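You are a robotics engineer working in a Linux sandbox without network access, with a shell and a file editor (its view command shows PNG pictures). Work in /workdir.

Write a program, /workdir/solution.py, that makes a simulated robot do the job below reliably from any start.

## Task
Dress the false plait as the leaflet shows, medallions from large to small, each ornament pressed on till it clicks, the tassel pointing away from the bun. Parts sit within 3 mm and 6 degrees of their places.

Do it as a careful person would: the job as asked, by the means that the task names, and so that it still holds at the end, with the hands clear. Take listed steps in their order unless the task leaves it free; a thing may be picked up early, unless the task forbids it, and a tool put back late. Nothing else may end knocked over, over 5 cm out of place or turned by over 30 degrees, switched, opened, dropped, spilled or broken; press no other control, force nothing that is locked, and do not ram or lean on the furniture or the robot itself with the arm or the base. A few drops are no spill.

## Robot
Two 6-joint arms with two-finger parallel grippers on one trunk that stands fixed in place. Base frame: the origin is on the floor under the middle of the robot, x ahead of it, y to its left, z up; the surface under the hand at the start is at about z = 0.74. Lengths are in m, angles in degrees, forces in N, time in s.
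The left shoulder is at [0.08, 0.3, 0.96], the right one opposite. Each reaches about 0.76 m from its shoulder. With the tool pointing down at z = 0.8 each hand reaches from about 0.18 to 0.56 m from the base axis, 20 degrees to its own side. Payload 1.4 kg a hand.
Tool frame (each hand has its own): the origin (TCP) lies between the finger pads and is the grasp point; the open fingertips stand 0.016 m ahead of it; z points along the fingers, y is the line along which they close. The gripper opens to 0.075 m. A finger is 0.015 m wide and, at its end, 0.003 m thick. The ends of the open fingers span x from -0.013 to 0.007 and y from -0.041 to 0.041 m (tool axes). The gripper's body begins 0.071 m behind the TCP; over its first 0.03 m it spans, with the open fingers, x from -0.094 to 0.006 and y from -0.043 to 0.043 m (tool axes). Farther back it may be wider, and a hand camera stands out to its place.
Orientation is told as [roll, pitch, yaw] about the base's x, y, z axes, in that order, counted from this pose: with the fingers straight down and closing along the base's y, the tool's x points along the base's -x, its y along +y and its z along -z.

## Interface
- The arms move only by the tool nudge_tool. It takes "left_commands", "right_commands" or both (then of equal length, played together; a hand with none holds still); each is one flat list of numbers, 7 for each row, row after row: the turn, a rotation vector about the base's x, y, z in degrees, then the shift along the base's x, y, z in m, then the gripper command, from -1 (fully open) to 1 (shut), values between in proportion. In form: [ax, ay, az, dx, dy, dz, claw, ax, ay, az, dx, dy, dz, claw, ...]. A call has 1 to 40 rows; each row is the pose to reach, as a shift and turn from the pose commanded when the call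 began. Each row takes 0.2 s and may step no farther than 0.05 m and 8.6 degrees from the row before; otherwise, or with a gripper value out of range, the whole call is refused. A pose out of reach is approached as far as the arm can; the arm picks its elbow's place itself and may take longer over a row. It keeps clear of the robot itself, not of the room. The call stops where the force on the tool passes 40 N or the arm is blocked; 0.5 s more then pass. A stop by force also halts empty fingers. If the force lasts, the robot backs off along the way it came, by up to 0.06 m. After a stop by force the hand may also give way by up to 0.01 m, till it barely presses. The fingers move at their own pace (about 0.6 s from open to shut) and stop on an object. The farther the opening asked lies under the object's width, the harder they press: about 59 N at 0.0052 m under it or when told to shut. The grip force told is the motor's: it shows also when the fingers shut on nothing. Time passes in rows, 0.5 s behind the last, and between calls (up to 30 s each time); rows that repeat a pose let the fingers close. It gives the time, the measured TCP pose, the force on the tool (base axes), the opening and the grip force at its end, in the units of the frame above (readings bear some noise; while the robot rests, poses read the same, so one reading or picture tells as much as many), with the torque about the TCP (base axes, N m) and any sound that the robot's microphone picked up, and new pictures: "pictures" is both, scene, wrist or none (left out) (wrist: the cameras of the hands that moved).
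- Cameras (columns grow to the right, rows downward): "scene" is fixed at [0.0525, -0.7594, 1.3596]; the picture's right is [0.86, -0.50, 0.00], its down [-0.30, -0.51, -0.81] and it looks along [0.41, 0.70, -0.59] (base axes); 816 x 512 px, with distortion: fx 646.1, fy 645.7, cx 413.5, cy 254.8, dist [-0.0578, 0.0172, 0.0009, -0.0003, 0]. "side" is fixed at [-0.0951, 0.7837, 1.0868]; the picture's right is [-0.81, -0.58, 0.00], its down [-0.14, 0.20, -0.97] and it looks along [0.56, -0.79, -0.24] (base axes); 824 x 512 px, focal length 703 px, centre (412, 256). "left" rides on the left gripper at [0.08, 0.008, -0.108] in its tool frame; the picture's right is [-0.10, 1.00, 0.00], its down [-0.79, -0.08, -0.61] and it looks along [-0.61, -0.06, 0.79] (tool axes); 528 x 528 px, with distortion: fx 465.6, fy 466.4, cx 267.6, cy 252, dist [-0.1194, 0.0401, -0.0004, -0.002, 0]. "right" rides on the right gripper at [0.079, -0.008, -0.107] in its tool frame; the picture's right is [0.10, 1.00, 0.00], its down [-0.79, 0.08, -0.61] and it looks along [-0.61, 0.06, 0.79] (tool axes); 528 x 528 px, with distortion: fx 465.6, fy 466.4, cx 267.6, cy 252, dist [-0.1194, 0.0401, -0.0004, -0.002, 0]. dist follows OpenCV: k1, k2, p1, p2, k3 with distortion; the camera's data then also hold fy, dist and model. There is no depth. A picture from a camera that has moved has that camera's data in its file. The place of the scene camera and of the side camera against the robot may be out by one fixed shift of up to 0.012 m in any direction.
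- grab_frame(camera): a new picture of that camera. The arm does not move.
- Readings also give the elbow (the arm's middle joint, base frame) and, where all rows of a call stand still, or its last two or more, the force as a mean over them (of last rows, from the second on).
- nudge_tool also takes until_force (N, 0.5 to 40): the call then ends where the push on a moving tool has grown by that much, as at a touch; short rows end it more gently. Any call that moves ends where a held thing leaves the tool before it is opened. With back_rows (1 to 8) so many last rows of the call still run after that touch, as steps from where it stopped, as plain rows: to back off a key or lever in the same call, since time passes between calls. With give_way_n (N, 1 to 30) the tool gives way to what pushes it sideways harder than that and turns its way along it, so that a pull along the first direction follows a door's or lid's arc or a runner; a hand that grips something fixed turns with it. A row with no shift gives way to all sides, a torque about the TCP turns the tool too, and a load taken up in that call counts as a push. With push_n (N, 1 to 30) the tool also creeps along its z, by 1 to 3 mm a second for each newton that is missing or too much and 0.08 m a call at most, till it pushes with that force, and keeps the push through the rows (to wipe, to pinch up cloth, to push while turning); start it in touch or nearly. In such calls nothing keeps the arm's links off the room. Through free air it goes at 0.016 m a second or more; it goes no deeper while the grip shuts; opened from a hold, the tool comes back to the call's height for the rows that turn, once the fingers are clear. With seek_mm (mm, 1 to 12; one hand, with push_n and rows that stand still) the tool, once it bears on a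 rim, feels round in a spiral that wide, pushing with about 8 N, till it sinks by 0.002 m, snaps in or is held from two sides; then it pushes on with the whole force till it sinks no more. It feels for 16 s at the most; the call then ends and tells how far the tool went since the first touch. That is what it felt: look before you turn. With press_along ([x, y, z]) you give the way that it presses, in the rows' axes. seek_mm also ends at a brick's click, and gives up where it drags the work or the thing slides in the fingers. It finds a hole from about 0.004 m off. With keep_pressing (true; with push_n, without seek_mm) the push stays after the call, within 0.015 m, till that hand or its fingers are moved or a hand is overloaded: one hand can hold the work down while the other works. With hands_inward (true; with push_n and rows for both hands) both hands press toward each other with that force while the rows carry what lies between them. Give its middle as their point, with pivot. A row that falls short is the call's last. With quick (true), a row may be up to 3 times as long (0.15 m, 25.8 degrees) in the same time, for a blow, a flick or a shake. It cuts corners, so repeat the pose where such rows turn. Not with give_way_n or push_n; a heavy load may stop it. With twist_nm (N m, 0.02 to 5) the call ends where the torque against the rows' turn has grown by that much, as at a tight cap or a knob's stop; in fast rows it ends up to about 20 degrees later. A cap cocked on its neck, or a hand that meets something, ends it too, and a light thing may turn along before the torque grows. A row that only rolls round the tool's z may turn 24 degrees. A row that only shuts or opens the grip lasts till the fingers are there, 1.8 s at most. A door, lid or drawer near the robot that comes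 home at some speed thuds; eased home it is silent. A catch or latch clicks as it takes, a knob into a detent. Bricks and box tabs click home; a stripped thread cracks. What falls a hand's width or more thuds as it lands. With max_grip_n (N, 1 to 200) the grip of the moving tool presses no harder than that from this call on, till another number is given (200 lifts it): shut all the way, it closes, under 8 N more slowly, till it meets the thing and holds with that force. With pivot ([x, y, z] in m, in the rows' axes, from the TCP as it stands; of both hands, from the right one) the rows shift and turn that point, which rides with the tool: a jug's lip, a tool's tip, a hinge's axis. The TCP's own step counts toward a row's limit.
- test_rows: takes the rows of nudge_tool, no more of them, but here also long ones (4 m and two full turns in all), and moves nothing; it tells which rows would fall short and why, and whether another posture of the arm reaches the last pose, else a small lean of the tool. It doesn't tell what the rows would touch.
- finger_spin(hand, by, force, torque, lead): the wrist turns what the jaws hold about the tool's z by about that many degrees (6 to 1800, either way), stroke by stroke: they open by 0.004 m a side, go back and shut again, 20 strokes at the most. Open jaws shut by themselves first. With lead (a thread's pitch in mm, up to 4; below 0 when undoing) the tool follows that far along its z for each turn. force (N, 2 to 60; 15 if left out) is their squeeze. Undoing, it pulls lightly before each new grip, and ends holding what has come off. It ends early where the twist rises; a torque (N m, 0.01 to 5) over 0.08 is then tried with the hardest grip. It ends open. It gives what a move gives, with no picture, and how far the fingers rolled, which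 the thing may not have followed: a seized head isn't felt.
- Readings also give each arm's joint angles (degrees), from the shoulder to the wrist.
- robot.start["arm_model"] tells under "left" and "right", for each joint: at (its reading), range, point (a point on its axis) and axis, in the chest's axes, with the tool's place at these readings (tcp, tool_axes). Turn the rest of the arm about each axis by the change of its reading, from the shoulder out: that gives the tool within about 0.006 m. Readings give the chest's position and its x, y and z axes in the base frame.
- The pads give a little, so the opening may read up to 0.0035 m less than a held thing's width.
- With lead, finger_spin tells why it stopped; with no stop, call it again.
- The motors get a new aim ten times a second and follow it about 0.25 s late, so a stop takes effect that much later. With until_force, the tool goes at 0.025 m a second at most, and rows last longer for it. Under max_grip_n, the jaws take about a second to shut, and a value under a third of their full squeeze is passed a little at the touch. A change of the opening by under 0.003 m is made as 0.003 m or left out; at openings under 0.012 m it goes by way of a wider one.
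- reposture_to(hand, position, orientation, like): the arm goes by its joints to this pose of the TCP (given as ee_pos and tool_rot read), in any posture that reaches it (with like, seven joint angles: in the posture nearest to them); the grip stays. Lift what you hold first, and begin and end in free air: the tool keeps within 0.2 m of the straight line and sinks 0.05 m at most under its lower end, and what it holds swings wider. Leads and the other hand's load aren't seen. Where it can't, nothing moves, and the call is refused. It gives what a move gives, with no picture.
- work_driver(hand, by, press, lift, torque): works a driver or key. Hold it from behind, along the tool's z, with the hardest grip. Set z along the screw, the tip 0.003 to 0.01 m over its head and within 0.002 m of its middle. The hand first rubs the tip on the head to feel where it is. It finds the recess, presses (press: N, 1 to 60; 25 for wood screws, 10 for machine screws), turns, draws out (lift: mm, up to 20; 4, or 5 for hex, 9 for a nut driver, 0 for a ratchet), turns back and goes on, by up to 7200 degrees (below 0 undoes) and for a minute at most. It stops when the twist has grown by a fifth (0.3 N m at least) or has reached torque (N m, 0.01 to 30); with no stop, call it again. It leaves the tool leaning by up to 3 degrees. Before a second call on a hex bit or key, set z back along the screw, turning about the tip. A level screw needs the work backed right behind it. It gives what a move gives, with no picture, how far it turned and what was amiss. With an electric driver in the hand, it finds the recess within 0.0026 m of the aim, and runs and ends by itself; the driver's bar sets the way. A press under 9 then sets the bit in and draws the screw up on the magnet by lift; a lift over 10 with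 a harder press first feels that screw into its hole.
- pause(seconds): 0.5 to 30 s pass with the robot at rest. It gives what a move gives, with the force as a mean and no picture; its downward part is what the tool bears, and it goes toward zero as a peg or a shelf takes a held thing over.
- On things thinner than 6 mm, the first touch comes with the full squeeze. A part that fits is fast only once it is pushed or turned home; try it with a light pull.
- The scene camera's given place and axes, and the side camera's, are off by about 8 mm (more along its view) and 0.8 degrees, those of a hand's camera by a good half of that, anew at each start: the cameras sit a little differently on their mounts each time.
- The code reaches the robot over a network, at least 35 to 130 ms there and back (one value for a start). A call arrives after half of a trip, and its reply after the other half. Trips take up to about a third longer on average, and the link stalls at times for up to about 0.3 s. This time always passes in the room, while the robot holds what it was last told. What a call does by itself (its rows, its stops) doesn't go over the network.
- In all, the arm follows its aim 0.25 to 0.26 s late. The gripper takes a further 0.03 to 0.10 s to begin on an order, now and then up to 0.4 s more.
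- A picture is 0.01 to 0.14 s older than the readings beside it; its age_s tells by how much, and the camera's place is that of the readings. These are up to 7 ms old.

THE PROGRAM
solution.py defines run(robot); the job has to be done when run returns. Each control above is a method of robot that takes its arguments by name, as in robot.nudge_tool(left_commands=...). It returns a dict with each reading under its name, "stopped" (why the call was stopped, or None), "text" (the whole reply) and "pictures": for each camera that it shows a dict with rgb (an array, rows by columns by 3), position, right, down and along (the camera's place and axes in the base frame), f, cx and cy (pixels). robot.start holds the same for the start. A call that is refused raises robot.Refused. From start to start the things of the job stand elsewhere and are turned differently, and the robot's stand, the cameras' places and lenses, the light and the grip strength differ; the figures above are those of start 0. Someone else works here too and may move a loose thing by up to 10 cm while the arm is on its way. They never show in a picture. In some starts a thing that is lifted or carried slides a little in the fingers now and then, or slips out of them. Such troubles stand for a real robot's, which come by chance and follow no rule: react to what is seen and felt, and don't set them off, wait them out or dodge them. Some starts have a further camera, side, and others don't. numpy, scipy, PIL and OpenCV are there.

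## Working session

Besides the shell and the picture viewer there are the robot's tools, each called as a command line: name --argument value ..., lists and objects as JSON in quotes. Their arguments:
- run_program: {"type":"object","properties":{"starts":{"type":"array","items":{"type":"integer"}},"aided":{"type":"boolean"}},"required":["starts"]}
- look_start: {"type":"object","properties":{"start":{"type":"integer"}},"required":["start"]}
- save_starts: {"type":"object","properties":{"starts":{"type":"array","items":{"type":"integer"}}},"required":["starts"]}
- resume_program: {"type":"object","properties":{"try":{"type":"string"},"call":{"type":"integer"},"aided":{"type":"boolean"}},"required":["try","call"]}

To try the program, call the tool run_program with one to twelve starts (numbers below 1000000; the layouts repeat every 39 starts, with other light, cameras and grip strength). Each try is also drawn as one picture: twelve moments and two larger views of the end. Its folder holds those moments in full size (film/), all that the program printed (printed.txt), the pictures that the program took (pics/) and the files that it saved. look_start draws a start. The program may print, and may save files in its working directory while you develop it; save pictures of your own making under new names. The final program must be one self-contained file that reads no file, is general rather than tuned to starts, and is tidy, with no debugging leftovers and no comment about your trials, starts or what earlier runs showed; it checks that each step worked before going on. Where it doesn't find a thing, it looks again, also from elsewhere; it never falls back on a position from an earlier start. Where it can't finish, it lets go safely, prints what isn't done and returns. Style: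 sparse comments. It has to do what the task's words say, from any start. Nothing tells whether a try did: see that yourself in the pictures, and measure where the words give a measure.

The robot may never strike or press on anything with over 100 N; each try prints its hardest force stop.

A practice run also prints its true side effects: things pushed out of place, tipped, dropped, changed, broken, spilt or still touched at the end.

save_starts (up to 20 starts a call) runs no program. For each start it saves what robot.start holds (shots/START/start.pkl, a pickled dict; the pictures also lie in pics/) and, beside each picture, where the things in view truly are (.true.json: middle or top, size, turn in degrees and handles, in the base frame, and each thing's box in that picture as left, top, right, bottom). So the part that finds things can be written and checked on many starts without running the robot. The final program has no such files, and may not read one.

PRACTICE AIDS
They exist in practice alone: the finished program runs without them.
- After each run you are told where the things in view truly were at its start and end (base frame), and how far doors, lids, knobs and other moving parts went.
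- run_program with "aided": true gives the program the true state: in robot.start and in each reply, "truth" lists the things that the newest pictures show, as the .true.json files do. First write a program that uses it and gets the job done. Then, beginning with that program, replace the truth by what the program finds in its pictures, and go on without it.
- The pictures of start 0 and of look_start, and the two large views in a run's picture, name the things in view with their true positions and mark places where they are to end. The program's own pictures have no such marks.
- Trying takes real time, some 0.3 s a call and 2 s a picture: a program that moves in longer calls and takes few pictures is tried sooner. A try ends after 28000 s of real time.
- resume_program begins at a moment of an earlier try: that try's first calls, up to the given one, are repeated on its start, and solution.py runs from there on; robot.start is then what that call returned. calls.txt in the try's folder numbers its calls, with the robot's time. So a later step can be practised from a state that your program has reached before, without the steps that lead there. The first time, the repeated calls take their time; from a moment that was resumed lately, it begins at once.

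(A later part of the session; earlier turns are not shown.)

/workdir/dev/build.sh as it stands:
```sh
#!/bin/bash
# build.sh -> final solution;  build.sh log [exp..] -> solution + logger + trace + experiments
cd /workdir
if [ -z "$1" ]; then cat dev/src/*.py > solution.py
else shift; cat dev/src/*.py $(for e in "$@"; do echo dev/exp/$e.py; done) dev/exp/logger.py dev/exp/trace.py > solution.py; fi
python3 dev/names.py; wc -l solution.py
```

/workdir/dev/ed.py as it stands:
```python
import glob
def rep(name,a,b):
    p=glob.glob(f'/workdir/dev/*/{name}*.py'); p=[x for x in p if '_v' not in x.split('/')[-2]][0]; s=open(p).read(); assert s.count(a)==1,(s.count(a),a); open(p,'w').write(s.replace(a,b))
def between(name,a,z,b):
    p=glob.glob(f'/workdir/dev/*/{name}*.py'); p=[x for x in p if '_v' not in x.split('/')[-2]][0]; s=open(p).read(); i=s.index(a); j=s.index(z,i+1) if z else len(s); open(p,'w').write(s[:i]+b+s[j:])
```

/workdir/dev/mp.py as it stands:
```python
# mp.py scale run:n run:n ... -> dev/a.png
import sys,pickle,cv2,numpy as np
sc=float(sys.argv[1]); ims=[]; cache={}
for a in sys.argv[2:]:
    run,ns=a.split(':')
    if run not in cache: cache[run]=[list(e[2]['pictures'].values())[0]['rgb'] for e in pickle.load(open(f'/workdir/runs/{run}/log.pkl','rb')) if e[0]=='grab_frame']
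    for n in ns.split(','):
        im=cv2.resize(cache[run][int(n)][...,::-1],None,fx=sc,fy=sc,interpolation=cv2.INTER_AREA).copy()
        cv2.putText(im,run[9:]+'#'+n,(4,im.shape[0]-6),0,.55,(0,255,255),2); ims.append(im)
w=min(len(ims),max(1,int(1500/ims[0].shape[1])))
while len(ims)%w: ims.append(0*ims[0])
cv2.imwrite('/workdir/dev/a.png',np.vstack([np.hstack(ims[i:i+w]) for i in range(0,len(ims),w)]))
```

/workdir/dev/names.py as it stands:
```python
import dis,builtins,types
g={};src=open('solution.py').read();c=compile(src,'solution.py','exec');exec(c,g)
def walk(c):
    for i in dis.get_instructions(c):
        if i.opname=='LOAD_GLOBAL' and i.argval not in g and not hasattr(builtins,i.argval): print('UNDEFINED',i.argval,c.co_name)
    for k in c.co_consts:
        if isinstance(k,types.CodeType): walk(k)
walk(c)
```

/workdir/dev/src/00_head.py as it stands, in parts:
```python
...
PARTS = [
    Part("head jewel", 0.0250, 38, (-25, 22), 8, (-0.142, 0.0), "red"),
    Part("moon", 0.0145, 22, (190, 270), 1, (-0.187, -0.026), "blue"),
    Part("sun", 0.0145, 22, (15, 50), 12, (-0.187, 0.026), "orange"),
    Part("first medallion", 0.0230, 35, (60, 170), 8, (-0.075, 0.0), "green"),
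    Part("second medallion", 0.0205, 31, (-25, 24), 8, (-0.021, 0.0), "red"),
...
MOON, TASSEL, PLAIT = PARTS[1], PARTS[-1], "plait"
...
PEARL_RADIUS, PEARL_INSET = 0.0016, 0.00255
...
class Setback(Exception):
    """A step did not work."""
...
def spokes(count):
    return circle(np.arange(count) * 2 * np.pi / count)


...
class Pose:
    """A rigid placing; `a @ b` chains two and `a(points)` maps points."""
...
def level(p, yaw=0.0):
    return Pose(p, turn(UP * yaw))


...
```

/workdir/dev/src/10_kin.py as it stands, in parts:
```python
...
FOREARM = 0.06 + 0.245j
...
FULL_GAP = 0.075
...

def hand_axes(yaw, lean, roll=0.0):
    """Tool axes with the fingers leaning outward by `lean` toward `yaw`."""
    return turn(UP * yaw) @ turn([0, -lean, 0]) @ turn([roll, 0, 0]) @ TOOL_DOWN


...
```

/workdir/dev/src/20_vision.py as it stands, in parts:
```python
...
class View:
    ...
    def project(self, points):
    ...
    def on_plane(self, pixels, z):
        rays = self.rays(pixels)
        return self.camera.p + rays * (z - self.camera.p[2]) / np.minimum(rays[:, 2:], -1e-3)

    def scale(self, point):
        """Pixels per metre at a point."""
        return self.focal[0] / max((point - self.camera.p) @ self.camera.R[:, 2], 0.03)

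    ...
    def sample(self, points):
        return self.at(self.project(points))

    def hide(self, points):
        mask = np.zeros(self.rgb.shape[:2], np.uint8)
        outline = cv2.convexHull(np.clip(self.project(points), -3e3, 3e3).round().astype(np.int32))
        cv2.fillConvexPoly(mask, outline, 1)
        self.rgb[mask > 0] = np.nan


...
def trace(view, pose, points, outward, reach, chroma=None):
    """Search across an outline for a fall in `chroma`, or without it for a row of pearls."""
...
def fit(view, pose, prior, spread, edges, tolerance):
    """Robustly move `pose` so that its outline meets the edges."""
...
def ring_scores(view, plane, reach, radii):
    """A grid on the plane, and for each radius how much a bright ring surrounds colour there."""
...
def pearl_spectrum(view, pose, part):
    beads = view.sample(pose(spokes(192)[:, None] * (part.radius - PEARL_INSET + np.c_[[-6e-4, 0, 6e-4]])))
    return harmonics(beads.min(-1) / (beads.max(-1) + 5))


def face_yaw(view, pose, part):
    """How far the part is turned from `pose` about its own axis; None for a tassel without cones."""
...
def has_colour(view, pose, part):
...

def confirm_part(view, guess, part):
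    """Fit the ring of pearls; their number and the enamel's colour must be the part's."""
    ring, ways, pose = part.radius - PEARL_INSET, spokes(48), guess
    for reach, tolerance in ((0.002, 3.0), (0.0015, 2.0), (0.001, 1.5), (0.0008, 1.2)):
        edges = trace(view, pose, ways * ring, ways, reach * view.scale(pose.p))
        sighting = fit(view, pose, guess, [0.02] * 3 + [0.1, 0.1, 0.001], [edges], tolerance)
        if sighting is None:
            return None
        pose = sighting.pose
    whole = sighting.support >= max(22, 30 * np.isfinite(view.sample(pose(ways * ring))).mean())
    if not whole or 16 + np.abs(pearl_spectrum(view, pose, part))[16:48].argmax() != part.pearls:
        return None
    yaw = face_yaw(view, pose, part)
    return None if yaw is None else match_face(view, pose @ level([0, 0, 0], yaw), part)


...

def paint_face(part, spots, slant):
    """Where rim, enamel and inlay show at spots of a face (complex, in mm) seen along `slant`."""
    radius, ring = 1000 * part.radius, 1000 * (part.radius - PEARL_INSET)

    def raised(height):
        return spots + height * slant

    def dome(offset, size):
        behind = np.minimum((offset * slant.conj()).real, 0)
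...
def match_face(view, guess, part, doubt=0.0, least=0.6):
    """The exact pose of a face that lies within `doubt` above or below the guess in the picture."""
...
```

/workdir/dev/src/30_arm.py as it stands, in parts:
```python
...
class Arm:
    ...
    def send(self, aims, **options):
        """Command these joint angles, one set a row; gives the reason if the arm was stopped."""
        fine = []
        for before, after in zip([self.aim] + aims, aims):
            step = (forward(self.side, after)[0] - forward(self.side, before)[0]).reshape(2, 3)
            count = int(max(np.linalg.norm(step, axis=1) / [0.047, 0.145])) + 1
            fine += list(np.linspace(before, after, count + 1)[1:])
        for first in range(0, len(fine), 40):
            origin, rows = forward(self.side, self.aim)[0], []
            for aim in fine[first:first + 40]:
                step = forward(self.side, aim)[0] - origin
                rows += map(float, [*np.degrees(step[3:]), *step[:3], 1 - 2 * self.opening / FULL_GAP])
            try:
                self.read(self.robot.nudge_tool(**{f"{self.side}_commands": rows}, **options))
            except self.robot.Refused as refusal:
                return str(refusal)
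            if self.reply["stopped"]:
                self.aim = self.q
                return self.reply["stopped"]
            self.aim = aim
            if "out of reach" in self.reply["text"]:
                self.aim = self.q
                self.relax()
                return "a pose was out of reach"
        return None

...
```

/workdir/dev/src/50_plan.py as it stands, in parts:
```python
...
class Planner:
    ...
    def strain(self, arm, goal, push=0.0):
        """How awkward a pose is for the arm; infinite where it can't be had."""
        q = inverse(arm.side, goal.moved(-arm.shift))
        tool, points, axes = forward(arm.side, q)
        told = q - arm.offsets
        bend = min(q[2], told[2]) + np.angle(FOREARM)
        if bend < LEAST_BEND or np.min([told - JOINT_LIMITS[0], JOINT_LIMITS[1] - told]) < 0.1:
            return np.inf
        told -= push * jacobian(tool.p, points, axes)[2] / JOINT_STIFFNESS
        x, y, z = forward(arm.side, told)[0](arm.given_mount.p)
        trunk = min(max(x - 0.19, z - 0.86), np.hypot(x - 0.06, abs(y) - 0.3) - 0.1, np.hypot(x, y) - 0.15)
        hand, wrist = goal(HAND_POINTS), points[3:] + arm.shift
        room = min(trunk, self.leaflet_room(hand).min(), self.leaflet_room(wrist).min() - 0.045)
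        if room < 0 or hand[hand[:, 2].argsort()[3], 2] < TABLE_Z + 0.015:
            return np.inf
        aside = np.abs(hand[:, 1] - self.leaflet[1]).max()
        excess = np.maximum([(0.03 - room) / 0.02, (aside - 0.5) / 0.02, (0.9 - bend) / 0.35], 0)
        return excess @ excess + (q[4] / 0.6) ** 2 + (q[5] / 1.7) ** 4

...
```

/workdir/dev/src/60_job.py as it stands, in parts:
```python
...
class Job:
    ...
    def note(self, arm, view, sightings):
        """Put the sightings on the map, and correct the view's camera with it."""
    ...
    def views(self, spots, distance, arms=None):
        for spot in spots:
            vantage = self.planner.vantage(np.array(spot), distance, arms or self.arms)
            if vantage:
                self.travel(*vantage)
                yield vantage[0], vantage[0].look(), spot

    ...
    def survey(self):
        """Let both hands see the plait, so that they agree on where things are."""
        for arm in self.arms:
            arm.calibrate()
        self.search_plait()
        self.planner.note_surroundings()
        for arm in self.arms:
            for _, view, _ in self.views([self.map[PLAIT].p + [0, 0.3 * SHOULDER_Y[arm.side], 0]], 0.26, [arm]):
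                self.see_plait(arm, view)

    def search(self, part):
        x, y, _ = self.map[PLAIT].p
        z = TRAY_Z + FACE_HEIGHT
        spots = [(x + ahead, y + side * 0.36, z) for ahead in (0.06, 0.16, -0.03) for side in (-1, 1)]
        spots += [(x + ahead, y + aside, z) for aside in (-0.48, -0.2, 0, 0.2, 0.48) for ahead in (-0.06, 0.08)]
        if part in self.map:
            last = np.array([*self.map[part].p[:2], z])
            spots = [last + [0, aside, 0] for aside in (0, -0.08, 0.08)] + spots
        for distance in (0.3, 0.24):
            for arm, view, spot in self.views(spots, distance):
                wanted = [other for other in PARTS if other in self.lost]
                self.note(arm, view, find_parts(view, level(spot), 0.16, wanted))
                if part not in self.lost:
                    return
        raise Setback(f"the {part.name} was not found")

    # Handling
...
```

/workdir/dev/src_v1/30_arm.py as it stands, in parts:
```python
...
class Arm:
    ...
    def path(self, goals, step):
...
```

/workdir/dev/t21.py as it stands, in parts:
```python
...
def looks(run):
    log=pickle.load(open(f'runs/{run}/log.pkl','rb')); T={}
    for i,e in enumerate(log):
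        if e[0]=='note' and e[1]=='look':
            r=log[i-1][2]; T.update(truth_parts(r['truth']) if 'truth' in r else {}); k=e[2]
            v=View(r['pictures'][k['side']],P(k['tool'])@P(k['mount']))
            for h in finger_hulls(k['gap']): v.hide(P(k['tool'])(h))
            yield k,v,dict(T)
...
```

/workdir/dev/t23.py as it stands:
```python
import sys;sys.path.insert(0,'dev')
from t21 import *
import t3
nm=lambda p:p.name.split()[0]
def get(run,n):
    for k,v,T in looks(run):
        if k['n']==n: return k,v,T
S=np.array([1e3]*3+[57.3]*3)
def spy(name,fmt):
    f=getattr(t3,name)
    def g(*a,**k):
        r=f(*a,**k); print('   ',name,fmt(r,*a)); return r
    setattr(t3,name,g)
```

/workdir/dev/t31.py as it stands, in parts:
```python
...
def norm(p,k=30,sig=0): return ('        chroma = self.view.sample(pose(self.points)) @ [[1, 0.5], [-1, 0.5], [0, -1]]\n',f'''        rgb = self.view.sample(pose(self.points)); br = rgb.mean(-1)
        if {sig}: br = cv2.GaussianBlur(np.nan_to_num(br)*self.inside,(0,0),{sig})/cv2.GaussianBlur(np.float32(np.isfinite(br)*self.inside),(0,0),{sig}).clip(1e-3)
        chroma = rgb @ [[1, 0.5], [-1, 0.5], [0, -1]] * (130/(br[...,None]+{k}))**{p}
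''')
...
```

View /workdir/dev/a.png

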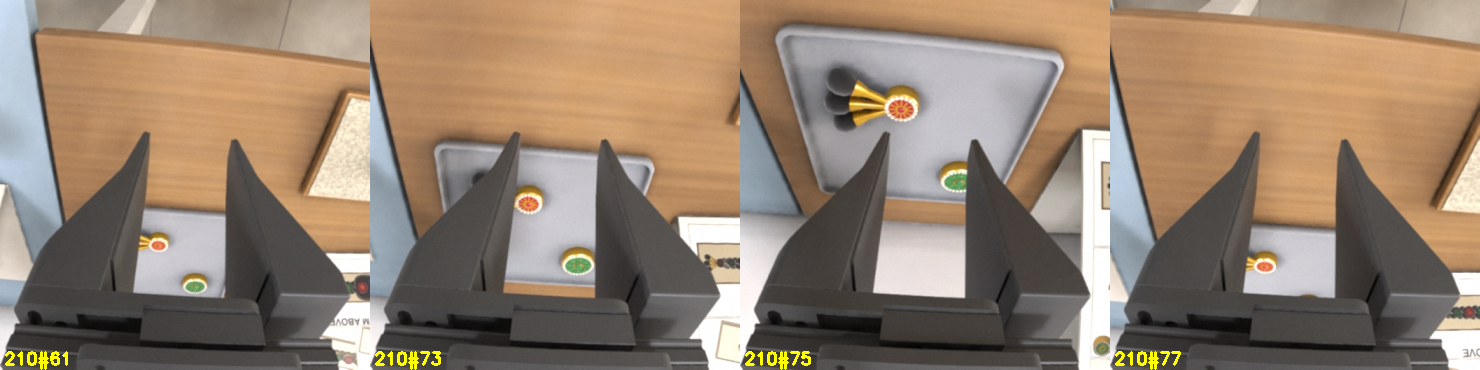

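```bash
cd /workdir/dev; cp -r src src_v4; python3 - <<'E'
from ed import *
between('20','def confirm_part','def paint_face','''def has_pearls(view, pose, part):
    spectrum = np.abs(pearl_spectrum(view, pose, part))
    return spectrum[part.pearls] > 0.75 * spectrum[16:48].max()


def fit_part(view, guess, part):
    """Fit the ring of pearls, then the face within it."""
    ring, ways, pose = part.radius - PEARL_INSET, spokes(48), guess
    for reach, tolerance in ((0.002, 3.0), (0.0015, 2.0), (0.001, 1.5), (0.0008, 1.2)):
        edges = trace(view, pose, ways * ring, ways, reach * view.scale(pose.p))
        sighting = fit(view, pose, guess, [0.02] * 3 + [0.1, 0.1, 0.001], [edges], tolerance)
        if sighting is None:
            return None
        pose = sighting.pose
    if sighting.support < max(22, 30 * np.isfinite(view.sample(pose(ways * ring))).mean()):
        return None
    yaw = face_yaw(view, pose, part)
    return None if yaw is None else match_face(view, pose @ level([0, 0, 0], yaw), part)


def find_parts(view, plane, reach, parts, surely=True):
    """The parts whose faces lie near `plane`, within `reach` of its origin; their pearls make it sure."""
    rings = [part.radius - PEARL_INSET for part in parts]
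    radii = np.arange(0.88 * min(rings), 1.13 * max(rings), 0.0006)
    grid, scores = ring_scores(view, plane, reach, radii)
    found = {}
    for part, ring in zip(parts, rings):
        fitting = np.abs(radii / ring - 1) < 0.13
        best = scores[fitting].max(0)
        peaks = np.argwhere((best == maximum_filter(best, 5)) & (best > 0.2))
        for i, j in sorted(peaks, key=lambda peak: -best[tuple(peak)])[:25]:
            radius = radii[fitting][scores[fitting, i, j].argmax()]
            guess = Pose(view.camera.p + (grid[i, j] - view.camera.p) * ring / radius, plane.R)
            sighting = has_colour(view, guess, part) and fit_part(view, guess, part)
            if not sighting or surely and not has_pearls(view, sighting.pose, part):
                continue
            if -0.1 < (sighting.pose.p - plane.p)[2] / (view.camera.p - plane.p)[2] < 0.17:
                found[part] = sighting
                break
    return found


''')
rep('60','''        for distance in (0.3, 0.24):
            for arm, view, spot in self.views(spots, distance):
                wanted = [other for other in PARTS if other in self.lost]
                self.note(arm, view, find_parts(view, level(spot), 0.16, wanted))
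                if part not in self.lost:
                    return
        raise Setback(f"the {part.name} was not found")
''','''        for arm in self.arms:
            arm.opening = FULL_GAP
        for distance in (0.3, 0.24):
            for arm, view, spot in self.views(spots, distance):
                wanted = [other for other in PARTS if other in self.lost]
                self.note(arm, view, find_parts(view, level(spot), 0.16, wanted))
                if part not in self.lost or self.look_closer(view, spot, part):
                    return
        raise Setback(f"the {part.name} was not found")

    def look_closer(self, view, spot, part):
        """Go nearer to what only looks like the part."""
        likely = find_parts(view, level(spot), 0.2, [part], surely=False)
        return any(self.note(arm, near, find_parts(near, level(there), 0.05, [part]))
                   for arm, near, there in self.views([each.pose.p for each in likely.values()], 0.21))
''')
rep('30','''            count = int(max(np.linalg.norm(step, axis=1) / [0.047, 0.145])) + 1
''','''            # A nearly straight arm strays far from its readings unless its elbow moves slowly.
            stretch = abs(1 / elbow_bend(after) - 1 / elbow_bend(before))
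            count = int(max(*np.linalg.norm(step, axis=1) / [0.047, 0.145], min(stretch / 0.15, 20))) + 1
''')
rep('10','''def hand_axes(''','''def elbow_bend(q):
    return q[2] + np.angle(FOREARM)


def hand_axes(''')
rep('50','bend = min(q[2], told[2]) + np.angle(FOREARM)','bend = min(elbow_bend(q), elbow_bend(told))')
E
cd ..; cat > dev/t48.py <<'E'
# search detection stats on logged 'views' looks
import sys;sys.path.insert(0,'dev')
from t23 import *
from multiprocessing import Pool
def job(run):
    out=[];cnt=0
    for k,v,T in looks(run):
        if k['by']!='views' or k['n']<7 or k['hold']: continue
        cnt+=1
        if cnt>(40 if '210' in run else 8): break
        spot=v.on_plane([[v.centre[0],v.centre[1]-.17*v.focal[1]]],.756)[0]
        W=PARTS[k['dressed']:]
        if not W: continue
        t=time.process_time(); F=find_parts(v,level(spot),.16,W); t=time.process_time()-t; H=find_parts(v,level(spot),.2,W,surely=False)
        for p in W:
            vis=p in T and np.isfinite(v.sample(T[p](spokes(24)*p.radius))).mean()*(np.abs(T[p].p-spot).max()<.15)*(T[p].raw['tilt']<20)
            e=lambda D: -1 if p not in D else np.linalg.norm((D[p].pose.p-T[p].p)[:2]) if p in T else 1
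            out.append((run,k['n'],nm(p),vis,e(F),e(H),t))
    return out
if __name__=='__main__':
    cv2.setNumThreads(1)
    R=sum(Pool(2).map(job,[d[5:] for d in sorted(glob.glob('runs/02[13]_*'))]),[])
    A=np.array([r[3:] for r in R],float); m=A[:,0]>.8
    print('visible',m.sum(),'found',(A[m,1]>=0).sum(),'hinted',(A[m,2]>=0).sum(),'time',np.percentile(A[:,3],[50,100]))
    for r in R:
        if r[3]>.8 and r[4]<0 or r[4]>.035 or r[5]>.035: print(*r[:3],np.round(r[3:],3))
E
OMP_NUM_THREADS=1 python3 dev/t48.py
```

```text
visible 229 found 227 hinted 227 time [1.48 3.6 ]
021_start10075 7 second [ 0.   -1.    0.72  2.3 ]
021_start4027 21 third [ 0.   -1.    0.69  1.62]
021_start6043 38 fifth [ 0.   -1.    0.7   1.04]
023_start199 29 tassel [ 0.    0.55 -1.    1.78]
023_start208 7 second [ 0.   -1.    0.72  3.6 ]
023_start210 7 second [ 0.   -1.    0.72  1.98]
023_start210 26 tassel [ 1.   -1.   -1.    1.32]
023_start210 57 tassel [ 1.  -1.  -1.   0.6]
023_start223 7 second [ 0.   -1.    0.73  2.11]
```

```bash
cd /workdir; cat > dev/t49.py <<'E'
import sys;sys.path.insert(0,'dev')
from t23 import *
k,v,T=get('023_start199',29)
spot=v.on_plane([[v.centre[0],v.centre[1]-.17*v.focal[1]]],.756)[0]
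s=find_parts(v,level(spot),.16,[TASSEL])[TASSEL]; print(s.pose.p,np.degrees(s.pose.yaw),s.support,v.project(s.pose.p),{nm(p):T[p].p for p in PARTS[2:8]})
print((np.abs(pearl_spectrum(v,s.pose,TASSEL))[16:28]*100).round(1))
E
python3 dev/t49.py; python3 dev/mp.py 1 023_start199:29 023_start210:26
```

```text
Traceback (most recent call last):
  File "/workdir/dev/t49.py", line 5, in <module>
    s=find_parts(v,level(spot),.16,[TASSEL])[TASSEL]; print(s.pose.p,np.degrees(s.pose.yaw),s.support,v.project(s.pose.p),{nm(p):T[p].p for p in PARTS[2:8]})
      ~~~~~~~~~~~~~~~~~~~~~~~~~~~~~~~~~~~~~~^^^^^^^^
KeyError: Part(name='tassel', radius=0.013, pearls=20, hues=(-25, 33), folds=1, stud=(0.148, 0.0), pad='yellow')
```

View /workdir/dev/a.png

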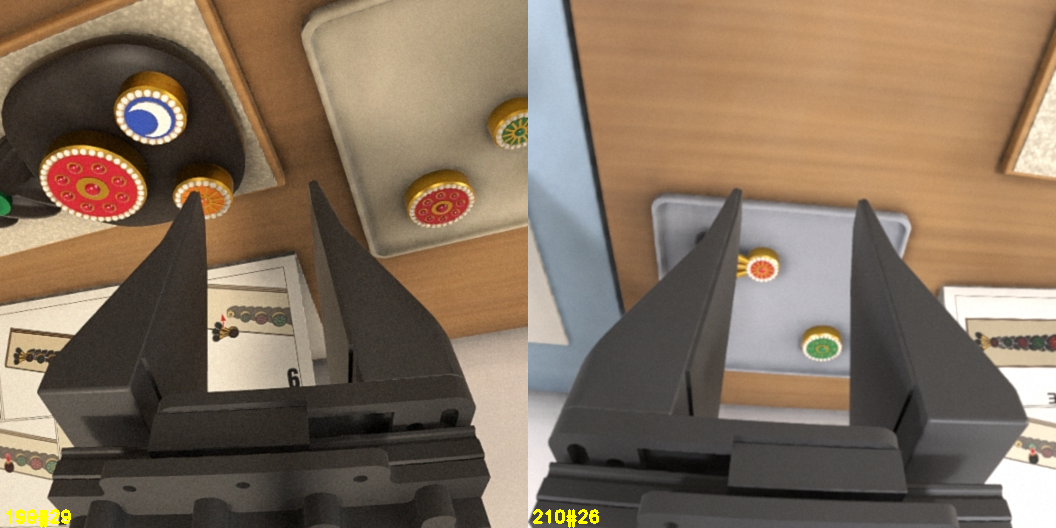

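```bash
cd /workdir/dev; python3 - <<'E'
from ed import *
rep('60','''                wanted = [other for other in PARTS if other in self.lost]
''','''                for other in self.dressed:
                    view.hide(self.map[other](spokes(24) * other.radius))
                wanted = [other for other in PARTS if other in self.lost]
''')
E
./build.sh log
```

```text
1421 solution.py
```

run_program --starts '[210,249,288,238,245,268,242,235,250,251,252,253]' --aided true

```text
start 210: the program ran to its end; ended at 312 s after 179 calls; force stops 0; side effects: none; picture: runs/025_start210/film.png
truly, at the start (base frame, m): false plait middle [0.443, -0.042, 0.759], turned -92.0 degrees; large head jewel middle [0.671, -0.45, 0.75], turned -91.0 degrees; sun ornament middle [0.496, 0.275, 0.75], turned -91.0 degrees; moon ornament middle [0.585, -0.364, 0.75], turned -91.0 degrees; large medallion middle [0.584, 0.361, 0.75], turned -91.0 degrees; large medallion middle [0.584, 0.276, 0.75], turned -91.0 degrees; medium medallion middle [0.677, -0.365, 0.75], turned -91.0 degrees; small medallion middle [0.498, 0.365, 0.75], turned -91.0 degrees; small medallion middle [0.539, 0.319, 0.75], turned -91.0 degrees; plait tassel middle [0.592, -0.442, 0.754], turned -91.0 degrees; folded uniform t-shirt middle [0.29, 0.605, 0.771], turned -89.0 degrees; drinking spout middle [0.268, -0.63, 0.755], turned 90.0 degrees; school bottle middle [0.418, -0.68, 0.813], turned -90.0 degrees; screw lid middle [0.323, -0.695, 0.761], turned 90.0 degrees; dust cap middle [0.218, -0.705, 0.764], turned 90.0 degrees; jewellery tray middle [0.632, -0.409, 0.745], turned -91.0 degrees
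truly, at the end (base frame, m): false plait middle [0.443, -0.042, 0.759], turned -92.0 degrees; large head jewel middle [0.447, 0.1, 0.779], turned -91.0 degrees; sun ornament middle [0.474, 0.145, 0.779], turned -92.0 degrees; moon ornament middle [0.422, 0.146, 0.779], turned -92.0 degrees; large medallion middle [0.445, 0.033, 0.779], turned -92.0 degrees; large medallion middle [0.443, -0.021, 0.779], turned -92.0 degrees; medium medallion middle [0.677, -0.365, 0.75], turned -91.0 degrees; small medallion middle [0.498, 0.365, 0.75], turned -91.0 degrees; small medallion middle [0.539, 0.319, 0.75], turned -91.0 degrees; plait tassel middle [0.592, -0.442, 0.754], turned -91.0 degrees; folded uniform t-shirt middle [0.29, 0.605, 0.771], turned -89.0 degrees; jewellery tray middle [0.542, 0.319, 0.745], turned -91.0 degrees; drinking spout middle [0.268, -0.63, 0.755], turned 90.0 degrees; school bottle middle [0.418, -0.68, 0.813], turned -90.0 degrees; screw lid middle [0.323, -0.695, 0.761], turned 90.0 degrees; jewellery tray middle [0.632, -0.409, 0.745], turned -91.0 degrees
Setback c85 the sun has moved
Setback c178 no hand can bring the third medallion into place
Not finished: no hand can bring the third medallion into place. Not pressed on: third medallion, fourth medallion, fifth medallion, tassel.

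start 249: the program ran to its end; ended at 591 s after 326 calls; force stops 0; side effects: none; picture: runs/025_start249/film.png
truly, at the start (base frame, m): false plait middle [0.443, -0.042, 0.759], turned -92.0 degrees; large head jewel middle [0.672, -0.45, 0.75], turned -91.0 degrees; sun ornament middle [0.496, 0.275, 0.75], turned -91.0 degrees; moon ornament middle [0.586, -0.364, 0.75], turned -91.0 degrees; large medallion middle [0.584, 0.361, 0.75], turned -91.0 degrees; large medallion middle [0.584, 0.276, 0.75], turned -91.0 degrees; medium medallion middle [0.678, -0.365, 0.75], turned -91.0 degrees; small medallion middle [0.497, 0.365, 0.75], turned -91.0 degrees; small medallion middle [0.539, 0.319, 0.75], turned -91.0 degrees; plait tassel middle [0.592, -0.442, 0.754], turned -91.0 degrees; drinking spout middle [0.268, -0.63, 0.755], turned 90.0 degrees; jewellery tray middle [0.542, 0.319, 0.745], turned -91.0 degrees; school bottle middle [0.418, -0.68, 0.813], turned -90.0 degrees; screw lid middle [0.323, -0.695, 0.761], turned 90.0 degrees; jewellery tray middle [0.632, -0.409, 0.745], turned -91.0 degrees; folded uniform t-shirt middle [0.29, 0.605, 0.771], turned -89.0 degrees
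truly, at the end (base frame, m): false plait middle [0.442, -0.042, 0.759], turned -92.0 degrees; large head jewel middle [0.446, 0.1, 0.779], turned -92.0 degrees; sun ornament middle [0.474, 0.144, 0.779], turned -92.0 degrees; moon ornament middle [0.422, 0.146, 0.779], turned -92.0 degrees; large medallion middle [0.444, 0.033, 0.779], turned -92.0 degrees; large medallion middle [0.442, -0.021, 0.779], turned -92.0 degrees; medium medallion middle [0.441, -0.07, 0.779], turned -92.0 degrees; small medallion middle [0.439, -0.114, 0.779], turned -91.0 degrees; small medallion middle [0.438, -0.153, 0.779], turned -91.0 degrees; plait tassel middle [0.436, -0.211, 0.782], turned -91.0 degrees; folded uniform t-shirt middle [0.29, 0.605, 0.771], turned -89.0 degrees; folded uniform t-shirt middle [0.293, 0.609, 0.75], turned -91.0 degrees; jewellery tray middle [0.542, 0.319, 0.745], turned -91.0 degrees; school bottle middle [0.418, -0.68, 0.813], turned -90.0 degrees; screw lid middle [0.323, -0.695, 0.761], turned 90.0 degrees; jewellery tray middle [0.632, -0.409, 0.745], turned -91.0 degrees
Setback c20 the head jewel has moved
Setback c149 the second medallion is not where it was

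start 288: the program ran to its end; ended at 317 s after 185 calls; force stops 0; side effects: none; picture: runs/025_start288/film.png
truly, at the start (base frame, m): false plait middle [0.443, -0.042, 0.759], turned -92.0 degrees; large head jewel middle [0.671, -0.45, 0.75], turned -91.0 degrees; sun ornament middle [0.496, 0.275, 0.75], turned -91.0 degrees; moon ornament middle [0.585, -0.364, 0.75], turned -91.0 degrees; large medallion middle [0.584, 0.361, 0.75], turned -91.0 degrees; large medallion middle [0.584, 0.276, 0.75], turned -91.0 degrees; medium medallion middle [0.677, -0.365, 0.75], turned -91.0 degrees; small medallion middle [0.498, 0.365, 0.75], turned -91.0 degrees; small medallion middle [0.539, 0.319, 0.75], turned -91.0 degrees; plait tassel middle [0.592, -0.442, 0.754], turned -91.0 degrees; folded uniform t-shirt middle [0.29, 0.605, 0.771], turned -89.0 degrees; folded uniform t-shirt middle [0.293, 0.609, 0.75], turned -91.0 degrees; plait leaflet middle [0.693, -0.059, 0.873], turned -87.0 degrees
truly, at the end (base frame, m): false plait middle [0.442, -0.042, 0.759], turned -92.0 degrees; large head jewel middle [0.447, 0.1, 0.779], turned -92.0 degrees; sun ornament middle [0.474, 0.144, 0.779], turned -92.0 degrees; moon ornament middle [0.422, 0.146, 0.779], turned -93.0 degrees; large medallion middle [0.445, 0.033, 0.779], turned -92.0 degrees; large medallion middle [0.443, -0.021, 0.779], turned -91.0 degrees; medium medallion middle [0.679, -0.366, 0.75], turned -91.0 degrees; small medallion middle [0.498, 0.365, 0.75], turned -91.0 degrees; small medallion middle [0.539, 0.319, 0.75], turned -91.0 degrees; plait tassel middle [0.593, -0.443, 0.754], turned -91.0 degrees; folded uniform t-shirt middle [0.29, 0.605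, 0.771], turned -89.0 degrees; folded uniform t-shirt middle [0.293, 0.609, 0.75], turned -91.0 degrees; jewellery tray middle [0.542, 0.319, 0.745], turned -91.0 degrees; school bottle middle [0.418, -0.68, 0.813], turned -90.0 degrees; jewellery tray middle [0.633, -0.411, 0.745], turned -91.0 degrees
Setback c184 no hand can bring the third medallion into place
Not finished: no hand can bring the third medallion into place. Not pressed on: third medallion, fourth medallion, fifth medallion, tassel.

start 238: the program ran to its end; ended at 666 s after 380 calls; force stops 0; side effects: none; picture: runs/025_start238/film.png
truly, at the start (base frame, m): false plait middle [0.513, -0.16, 0.759], turned -88.0 degrees; large head jewel middle [0.576, -0.547, 0.75], turned -87.0 degrees; sun ornament middle [0.522, 0.141, 0.75], turned -86.0 degrees; moon ornament middle [0.485, -0.466, 0.75], turned -87.0 degrees; large medallion middle [0.603, 0.233, 0.75], turned -86.0 degrees; large medallion middle [0.61, 0.149, 0.75], turned -86.0 degrees; medium medallion middle [0.577, -0.461, 0.75], turned -87.0 degrees; small medallion middle [0.516, 0.231, 0.75], turned -86.0 degrees; small medallion middle [0.561, 0.188, 0.75], turned -86.0 degrees; plait tassel middle [0.496, -0.544, 0.754], turned -87.0 degrees; folded uniform t-shirt middle [0.34, 0.505, 0.771], turned -89.0 degrees; folded uniform t-shirt middle [0.343, 0.509, 0.75], turned -91.0 degrees; drinking spout middle [0.318, -0.73, 0.755], turned 90.0 degrees; jewellery tray middle [0.534, -0.509, 0.745], turned -87.0 degrees; screw lid middle [0.373, -0.795, 0.761], turned 90.0 degrees; school bottle middle [0.468, -0.78, 0.813], turned -90.0 degrees
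truly, at the end (base frame, m): false plait middle [0.514, -0.158, 0.759], turned -88.0 degrees; large head jewel middle [0.51, -0.016, 0.779], turned -89.0 degrees; sun ornament middle [0.535, 0.029, 0.779], turned -88.0 degrees; moon ornament middle [0.483, 0.028, 0.779], turned -89.0 degrees; large medallion middle [0.512, -0.083, 0.779], turned -88.0 degrees; large medallion middle [0.513, -0.137, 0.779], turned -89.0 degrees; medium medallion middle [0.515, -0.186, 0.779], turned -88.0 degrees; small medallion middle [0.516, -0.23, 0.779], turned -88.0 degrees; small medallion middle [0.517, -0.269, 0.779], turned -88.0 degrees; plait tassel middle [0.519, -0.327, 0.782], turned -88.0 degrees; folded uniform t-shirt middle [0.34, 0.505, 0.771], turned -89.0 degrees; folded uniform t-shirt middle [0.343, 0.509, 0.75], turned -91.0 degrees; jewellery tray middle [0.534, -0.509, 0.745], turned -87.0 degrees; jewellery tray middle [0.564, 0.189, 0.745], turned -86.0 degrees; drinking spout middle [0.318, -0.73, 0.755], turned 90.0 degrees
No click [-0.7 -0.8  0.2] False 5

start 245: the program ran to its end; ended at 677 s after 372 calls; force stops 0; side effects: none; picture: runs/025_start245/film.png
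truly, at the start (base frame, m): false plait middle [0.512, -0.091, 0.759], turned -89.0 degrees; large head jewel middle [0.545, -0.497, 0.75], turned -97.0 degrees; sun ornament middle [0.482, 0.224, 0.75], turned -89.0 degrees; moon ornament middle [0.469, -0.402, 0.75], turned -97.0 degrees; large medallion middle [0.567, 0.312, 0.75], turned -89.0 degrees; large medallion middle [0.57, 0.227, 0.75], turned -89.0 degrees; medium medallion middle [0.56, -0.413, 0.75], turned -97.0 degrees; small medallion middle [0.48, 0.314, 0.75], turned -89.0 degrees; small medallion middle [0.523, 0.27, 0.75], turned -89.0 degrees; plait tassel middle [0.467, -0.48, 0.754], turned -97.0 degrees; folded uniform t-shirt middle [0.29, 0.555, 0.771], turned -89.0 degrees; folded uniform t-shirt middle [0.293, 0.559, 0.75], turned -91.0 degrees; drinking spout middle [0.268, -0.68, 0.755], turned 90.0 degrees; jewellery tray middle [0.51, -0.452, 0.745], turned -97.0 degrees; school bottle middle [0.418, -0.73, 0.813], turned -90.0 degrees; screw lid middle [0.323, -0.745, 0.761], turned 90.0 degrees
truly, at the end (base frame, m): false plait middle [0.511, -0.091, 0.759], turned -88.0 degrees; large head jewel middle [0.507, 0.051, 0.779], turned -88.0 degrees; sun ornament middle [0.532, 0.097, 0.779], turned -88.0 degrees; moon ornament middle [0.48, 0.095, 0.779], turned -89.0 degrees; large medallion middle [0.509, -0.016, 0.779], turned -89.0 degrees; large medallion middle [0.511, -0.07, 0.779], turned -88.0 degrees; medium medallion middle [0.512, -0.119, 0.779], turned -88.0 degrees; small medallion middle [0.514, -0.163, 0.779], turned -88.0 degrees; small medallion middle [0.515, -0.202, 0.779], turned -88.0 degrees; plait tassel middle [0.516, -0.26, 0.782], turned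 -88.0 degrees; folded uniform t-shirt middle [0.29, 0.555, 0.771], turned -89.0 degrees; folded uniform t-shirt middle [0.293, 0.559, 0.75], turned -91.0 degrees; jewellery tray middle [0.51, -0.452, 0.745], turned -97.0 degrees; jewellery tray middle [0.526, 0.27, 0.745], turned -89.0 degrees; drinking spout middle [0.268, -0.68, 0.755], turned 90.0 degrees; school bottle middle [0.418, -0.73, 0.813], turned -90.0 degrees

start 268: the program ran to its end; ended at 595 s after 355 calls; force stops 0; side effects: none; picture: runs/025_start268/film.png
truly, at the start (base frame, m): false plait middle [0.503, 0.064, 0.759], turned -89.0 degrees; large head jewel middle [0.569, -0.334, 0.75], turned -102.0 degrees; sun ornament middle [0.457, 0.373, 0.75], turned -86.0 degrees; moon ornament middle [0.501, -0.233, 0.75], turned -102.0 degrees; large medallion middle [0.538, 0.465, 0.75], turned -86.0 degrees; large medallion middle [0.545, 0.38, 0.75], turned -86.0 degrees; medium medallion middle [0.591, -0.252, 0.75], turned -102.0 degrees; small medallion middle [0.451, 0.463, 0.75], turned -86.0 degrees; small medallion middle [0.496, 0.42, 0.75], turned -86.0 degrees; plait tassel middle [0.492, -0.311, 0.754], turned -102.0 degrees; drinking spout middle [0.268, -0.53, 0.755], turned 90.0 degrees; school bottle middle [0.418, -0.58, 0.813], turned -90.0 degrees; screw lid middle [0.323, -0.595, 0.761], turned 90.0 degrees; dust cap middle [0.218, -0.605, 0.764], turned 90.0 degrees; folded uniform t-shirt middle [0.29, 0.705, 0.771], turned -89.0 degrees; jewellery tray middle [0.538, -0.287, 0.745], turned -102.0 degrees
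truly, at the end (base frame, m): false plait middle [0.503, 0.064, 0.759], turned -89.0 degrees; large head jewel middle [0.499, 0.206, 0.779], turned -89.0 degrees; sun ornament middle [0.524, 0.252, 0.779], turned -89.0 degrees; moon ornament middle [0.472, 0.251, 0.779], turned -89.0 degrees; large medallion middle [0.501, 0.139, 0.779], turned -89.0 degrees; large medallion middle [0.502, 0.085, 0.779], turned -89.0 degrees; medium medallion middle [0.503, 0.036, 0.779], turned -89.0 degrees; small medallion middle [0.504, -0.008, 0.779], turned -89.0 degrees; small medallion middle [0.505, -0.047, 0.779], turned -89.0 degrees; plait tassel middle [0.507, -0.105, 0.782], turned -88.0 degrees; drinking spout middle [0.268, -0.53, 0.755], turned 90.0 degrees; school bottle middle [0.418, -0.58, 0.813], turned -90.0 degrees; screw lid middle [0.323, -0.595, 0.761], turned 90.0 degrees; jewellery tray middle [0.499, 0.42, 0.745], turned -86.0 degrees; dust cap middle [0.218, -0.605, 0.764], turned 90.0 degrees; jewellery tray middle [0.538, -0.287, 0.745], turned -102.0 degrees

start 242: the program ran to its end; ended at 613 s after 348 calls; force stops 0; side effects: none; picture: runs/025_start242/film.png
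truly, at the start (base frame, m): false plait middle [0.491, 0.061, 0.759], turned -91.0 degrees; large head jewel middle [0.594, -0.351, 0.75], turned -110.0 degrees; sun ornament middle [0.479, 0.376, 0.75], turned -97.0 degrees; moon ornament middle [0.542, -0.241, 0.75], turned -110.0 degrees; large medallion middle [0.575, 0.452, 0.75], turned -97.0 degrees; large medallion middle [0.567, 0.368, 0.75], turned -97.0 degrees; medium medallion middle [0.629, -0.273, 0.75], turned -110.0 degrees; small medallion middle [0.489, 0.465, 0.75], turned -97.0 degrees; small medallion middle [0.526, 0.416, 0.75], turned -97.0 degrees; plait tassel middle [0.522, -0.317, 0.754], turned -110.0 degrees; folded uniform t-shirt middle [0.34, 0.705, 0.771], turned -89.0 degrees; drinking spout middle [0.318, -0.53, 0.755], turned 90.0 degrees; folded uniform t-shirt middle [0.343, 0.709, 0.75], turned -91.0 degrees; dust cap middle [0.268, -0.605, 0.764], turned 90.0 degrees; screw lid middle [0.373, -0.595, 0.761], turned 90.0 degrees; school bottle middle [0.468, -0.58, 0.813], turned -90.0 degrees
truly, at the end (base frame, m): false plait middle [0.491, 0.061, 0.759], turned -91.0 degrees; large head jewel middle [0.494, 0.203, 0.779], turned -91.0 degrees; sun ornament middle [0.521, 0.248, 0.779], turned -91.0 degrees; moon ornament middle [0.469, 0.249, 0.779], turned -91.0 degrees; large medallion middle [0.492, 0.136, 0.779], turned -91.0 degrees; large medallion middle [0.491, 0.082, 0.779], turned -91.0 degrees; medium medallion middle [0.49, 0.033, 0.779], turned -91.0 degrees; small medallion middle [0.489, -0.011, 0.779], turned -91.0 degrees; small medallion middle [0.488, -0.05, 0.779], turned -91.0 degrees; plait tassel middle [0.487, -0.108, 0.782], turned -91.0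 degrees; drinking spout middle [0.318, -0.53, 0.755], turned 90.0 degrees; dust cap middle [0.268, -0.605, 0.764], turned 90.0 degrees; screw lid middle [0.373, -0.595, 0.761], turned 90.0 degrees; school bottle middle [0.468, -0.58, 0.813], turned -90.0 degrees; jewellery tray middle [0.529, 0.415, 0.745], turned -97.0 degrees; jewellery tray middle [0.571, -0.3, 0.745], turned -110.0 degrees

start 235: the program ran to its end; ended at 612 s after 345 calls; force stops 0; side effects: none; picture: runs/025_start235/film.png
truly, at the start (base frame, m): false plait middle [0.321, -0.106, 0.759], turned 86.0 degrees; large head jewel middle [0.47, -0.505, 0.75], turned -100.0 degrees; sun ornament middle [0.34, 0.203, 0.75], turned -80.0 degrees; moon ornament middle [0.4, -0.406, 0.75], turned -100.0 degrees; large medallion middle [0.411, 0.304, 0.75], turned -80.0 degrees; large medallion middle [0.426, 0.221, 0.75], turned -80.0 degrees; medium medallion middle [0.49, -0.422, 0.75], turned -100.0 degrees; small medallion middle [0.324, 0.292, 0.75], turned -80.0 degrees; small medallion middle [0.374, 0.255, 0.75], turned -80.0 degrees; plait tassel middle [0.393, -0.484, 0.754], turned -100.0 degrees; jewellery tray middle [0.377, 0.256, 0.745], turned -80.0 degrees; plait leaflet middle [0.528, -0.099, 0.873], turned -90.0 degrees; jewellery tray middle [0.438, -0.458, 0.745], turned -100.0 degrees
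truly, at the end (base frame, m): false plait middle [0.321, -0.106, 0.759], turned 86.0 degrees; large head jewel middle [0.311, -0.248, 0.779], turned -94.0 degrees; sun ornament middle [0.282, -0.291, 0.779], turned -94.0 degrees; moon ornament middle [0.334, -0.294, 0.779], turned 86.0 degrees; large medallion middle [0.316, -0.181, 0.779], turned -94.0 degrees; large medallion middle [0.319, -0.127, 0.779], turned -93.0 degrees; medium medallion middle [0.323, -0.078, 0.779], turned -94.0 degrees; small medallion middle [0.326, -0.034, 0.779], turned -94.0 degrees; small medallion middle [0.328, 0.005, 0.779], turned -93.0 degrees; plait tassel middle [0.332, 0.062, 0.782], turned 86.0 degrees; jewellery tray middle [0.377, 0.255, 0.745], turned -80.0 degrees; jewellery tray middle [0.438, -0.458, 0.745], turned -100.0 degrees; folded uniform t-shirt middle [0.14, 0.555, 0.771], turned -89.0 degrees; plait leaflet middle [0.528, -0.099, 0.873], turned -90.0 degrees; school bottle middle [0.268, -0.73, 0.813], turned -90.0 degrees; drinking spout middle [0.118, -0.68, 0.755], turned 90.0 degrees
Setback c124 the first medallion can't be set down with this hold

start 250: the program ran to its end; ended at 600 s after 349 calls; force stops 0; side effects: none; picture: runs/025_start250/film.png
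truly, at the start (base frame, m): false plait middle [0.474, -0.099, 0.759], turned -91.0 degrees; large head jewel middle [0.583, -0.478, 0.75], turned -89.0 degrees; sun ornament middle [0.459, 0.203, 0.75], turned -93.0 degrees; moon ornament middle [0.495, -0.395, 0.75], turned -89.0 degrees; large medallion middle [0.55, 0.285, 0.75], turned -93.0 degrees; large medallion middle [0.547, 0.2, 0.75], turned -93.0 degrees; medium medallion middle [0.587, -0.393, 0.75], turned -89.0 degrees; small medallion middle [0.464, 0.293, 0.75], turned -93.0 degrees; small medallion middle [0.503, 0.246, 0.75], turned -93.0 degrees; plait tassel middle [0.503, -0.472, 0.754], turned -89.0 degrees; folded uniform t-shirt middle [0.29, 0.555, 0.771], turned -89.0 degrees; folded uniform t-shirt middle [0.293, 0.559, 0.75], turned -91.0 degrees; jewellery tray middle [0.506, 0.246, 0.745], turned -93.0 degrees; plait leaflet middle [0.687, -0.078, 0.873], turned -90.0 degrees
truly, at the end (base frame, m): false plait middle [0.474, -0.099, 0.759], turned -91.0 degrees; large head jewel middle [0.477, 0.043, 0.779], turned -91.0 degrees; sun ornament middle [0.504, 0.087, 0.779], turned -91.0 degrees; moon ornament middle [0.452, 0.088, 0.779], turned -91.0 degrees; large medallion middle [0.476, -0.024, 0.779], turned -90.0 degrees; large medallion middle [0.475, -0.078, 0.779], turned -91.0 degrees; medium medallion middle [0.474, -0.127, 0.779], turned -91.0 degrees; small medallion middle [0.473, -0.171, 0.779], turned -91.0 degrees; small medallion middle [0.472, -0.21, 0.779], turned -91.0 degrees; plait tassel middle [0.471, -0.268, 0.782], turned -91.0 degrees; folded uniform t-shirt middle [0.29, 0.555, 0.771], turned -89.0 degrees; folded uniform t-shirt middle [0.293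, 0.559, 0.75], turned -91.0 degrees; jewellery tray middle [0.506, 0.245, 0.745], turned -93.0 degrees; jewellery tray middle [0.543, -0.439, 0.745], turned -89.0 degrees; school bottle middle [0.418, -0.73, 0.813], turned -90.0 degrees; screw lid middle [0.323, -0.745, 0.761], turned 90.0 degrees

start 251: the program ran to its end; ended at 573 s after 325 calls; force stops 0; side effects: none; picture: runs/025_start251/film.png
truly, at the start (base frame, m): false plait middle [0.465, -0.058, 0.759], turned -87.0 degrees; large head jewel middle [0.603, -0.464, 0.75], turned -91.0 degrees; sun ornament middle [0.451, 0.252, 0.75], turned -84.0 degrees; moon ornament middle [0.517, -0.378, 0.75], turned -91.0 degrees; large medallion middle [0.529, 0.347, 0.75], turned -84.0 degrees; large medallion middle [0.538, 0.263, 0.75], turned -84.0 degrees; medium medallion middle [0.609, -0.38, 0.75], turned -91.0 degrees; small medallion middle [0.442, 0.341, 0.75], turned -84.0 degrees; small medallion middle [0.488, 0.301, 0.75], turned -84.0 degrees; plait tassel middle [0.523, -0.456, 0.754], turned -91.0 degrees; folded uniform t-shirt middle [0.29, 0.605, 0.771], turned -89.0 degrees; folded uniform t-shirt middle [0.293, 0.609, 0.75], turned -91.0 degrees; drinking spout middle [0.268, -0.63, 0.755], turned 90.0 degrees; school bottle middle [0.418, -0.68, 0.813], turned -90.0 degrees; screw lid middle [0.323, -0.695, 0.761], turned 90.0 degrees; dust cap middle [0.218, -0.705, 0.764], turned 90.0 degrees
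truly, at the end (base frame, m): false plait middle [0.467, -0.059, 0.759], turned -87.0 degrees; large head jewel middle [0.46, 0.083, 0.779], turned -87.0 degrees; sun ornament middle [0.484, 0.129, 0.779], turned -87.0 degrees; moon ornament middle [0.432, 0.127, 0.779], turned -88.0 degrees; large medallion middle [0.463, 0.016, 0.779], turned -88.0 degrees; large medallion middle [0.466, -0.038, 0.779], turned -87.0 degrees; medium medallion middle [0.468, -0.087, 0.779], turned -87.0 degrees; small medallion middle [0.47, -0.13, 0.779], turned -87.0 degrees; small medallion middle [0.472, -0.169, 0.779], turned -87.0 degrees; plait tassel middle [0.475, -0.227, 0.782], turned -87.0 degrees; folded uniform t-shirt middle [0.29, 0.605, 0.771], turned -89.0 degrees; jewellery tray middle [0.491, 0.301, 0.745], turned -84.0 degrees; folded uniform t-shirt middle [0.293, 0.609, 0.75], turned -91.0 degrees; drinking spout middle [0.268, -0.63, 0.755], turned 90.0 degrees; jewellery tray middle [0.563, -0.424, 0.745], turned -91.0 degrees; school bottle middle [0.418, -0.68, 0.813], turned -90.0 degrees

start 252: the program ran to its end; ended at 492 s after 287 calls; force stops 0; side effects: none; picture: runs/025_start252/film.png
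truly, at the start (base frame, m): false plait middle [0.395, -0.01, 0.759], turned -88.0 degrees; large head jewel middle [0.537, -0.386, 0.75], turned -90.0 degrees; sun ornament middle [0.494, 0.319, 0.75], turned -83.0 degrees; moon ornament middle [0.45, -0.301, 0.75], turned -90.0 degrees; large medallion middle [0.569, 0.416, 0.75], turned -83.0 degrees; large medallion middle [0.581, 0.331, 0.75], turned -83.0 degrees; medium medallion middle [0.542, -0.301, 0.75], turned -90.0 degrees; small medallion middle [0.483, 0.408, 0.75], turned -83.0 degrees; small medallion middle [0.53, 0.369, 0.75], turned -83.0 degrees; plait tassel middle [0.457, -0.379, 0.754], turned -90.0 degrees; folded uniform t-shirt middle [0.24, 0.655, 0.771], turned -89.0 degrees; folded uniform t-shirt middle [0.243, 0.659, 0.75], turned -91.0 degrees; school bottle middle [0.368, -0.63, 0.813], turned -90.0 degrees; drinking spout middle [0.218, -0.58, 0.755], turned 90.0 degrees; jewellery tray middle [0.497, -0.346, 0.745], turned -90.0 degrees; screw lid middle [0.273, -0.645, 0.761], turned 90.0 degrees
truly, at the end (base frame, m): false plait middle [0.396, -0.01, 0.759], turned -88.0 degrees; large head jewel middle [0.391, 0.132, 0.779], turned -88.0 degrees; sun ornament middle [0.415, 0.178, 0.779], turned -89.0 degrees; moon ornament middle [0.363, 0.176, 0.779], turned -88.0 degrees; large medallion middle [0.393, 0.065, 0.779], turned -88.0 degrees; large medallion middle [0.395, 0.011, 0.779], turned -88.0 degrees; medium medallion middle [0.396, -0.038, 0.779], turned -88.0 degrees; small medallion middle [0.398, -0.082, 0.779], turned -88.0 degrees; small medallion middle [0.399, -0.121, 0.779], turned -88.0 degrees; plait tassel middle [0.401, -0.178, 0.782], turned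 -88.0 degrees; jewellery tray middle [0.497, -0.346, 0.745], turned -90.0 degrees; drinking spout middle [0.218, -0.58, 0.755], turned 90.0 degrees; school bottle middle [0.368, -0.63, 0.813], turned -90.0 degrees; jewellery tray middle [0.533, 0.369, 0.745], turned -83.0 degrees; screw lid middle [0.273, -0.645, 0.761], turned 90.0 degrees; folded uniform t-shirt middle [0.24, 0.655, 0.771], turned -89.0 degrees

start 253: the program ran to its end; ended at 514 s after 305 calls; force stops 0; side effects: none; picture: runs/025_start253/film.png
truly, at the start (base frame, m): false plait middle [0.415, 0.002, 0.759], turned -94.0 degrees; large head jewel middle [0.516, -0.403, 0.75], turned -96.0 degrees; sun ornament middle [0.431, 0.325, 0.75], turned -93.0 degrees; moon ornament middle [0.438, -0.31, 0.75], turned -96.0 degrees; large medallion middle [0.522, 0.408, 0.75], turned -93.0 degrees; large medallion middle [0.519, 0.323, 0.75], turned -93.0 degrees; medium medallion middle [0.529, -0.319, 0.75], turned -96.0 degrees; small medallion middle [0.435, 0.415, 0.75], turned -93.0 degrees; small medallion middle [0.475, 0.368, 0.75], turned -93.0 degrees; plait tassel middle [0.437, -0.388, 0.754], turned -96.0 degrees; jewellery tray middle [0.48, -0.359, 0.745], turned -96.0 degrees; school bottle middle [0.368, -0.63, 0.813], turned -90.0 degrees; drinking spout middle [0.218, -0.58, 0.755], turned 90.0 degrees; screw lid middle [0.273, -0.645, 0.761], turned 90.0 degrees; jewellery tray middle [0.478, 0.368, 0.745], turned -93.0 degrees
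truly, at the end (base frame, m): false plait middle [0.415, 0.002, 0.759], turned -94.0 degrees; large head jewel middle [0.424, 0.144, 0.779], turned -94.0 degrees; sun ornament middle [0.453, 0.187, 0.779], turned -94.0 degrees; moon ornament middle [0.401, 0.191, 0.779], turned -95.0 degrees; large medallion middle [0.42, 0.077, 0.779], turned -94.0 degrees; large medallion middle [0.416, 0.023, 0.779], turned -93.0 degrees; medium medallion middle [0.413, -0.025, 0.779], turned -94.0 degrees; small medallion middle [0.41, -0.069, 0.779], turned -94.0 degrees; small medallion middle [0.408, -0.108, 0.779], turned -93.0 degrees; plait tassel middle [0.404, -0.166, 0.782], turned -94.0 degrees; jewellery tray middle [0.48, -0.359, 0.745], turned -96.0 degrees; jewellery tray middle [0.478, 0.368, 0.745], turned -93.0 degrees; drinking spout middle [0.218, -0.58, 0.755], turned 90.0 degrees; school bottle middle [0.368, -0.63, 0.813], turned -90.0 degrees; screw lid middle [0.273, -0.645, 0.761], turned 90.0 degrees; folded uniform t-shirt middle [0.24, 0.655, 0.771], turned -89.0 degrees
Setback c92 the sun has moved
```

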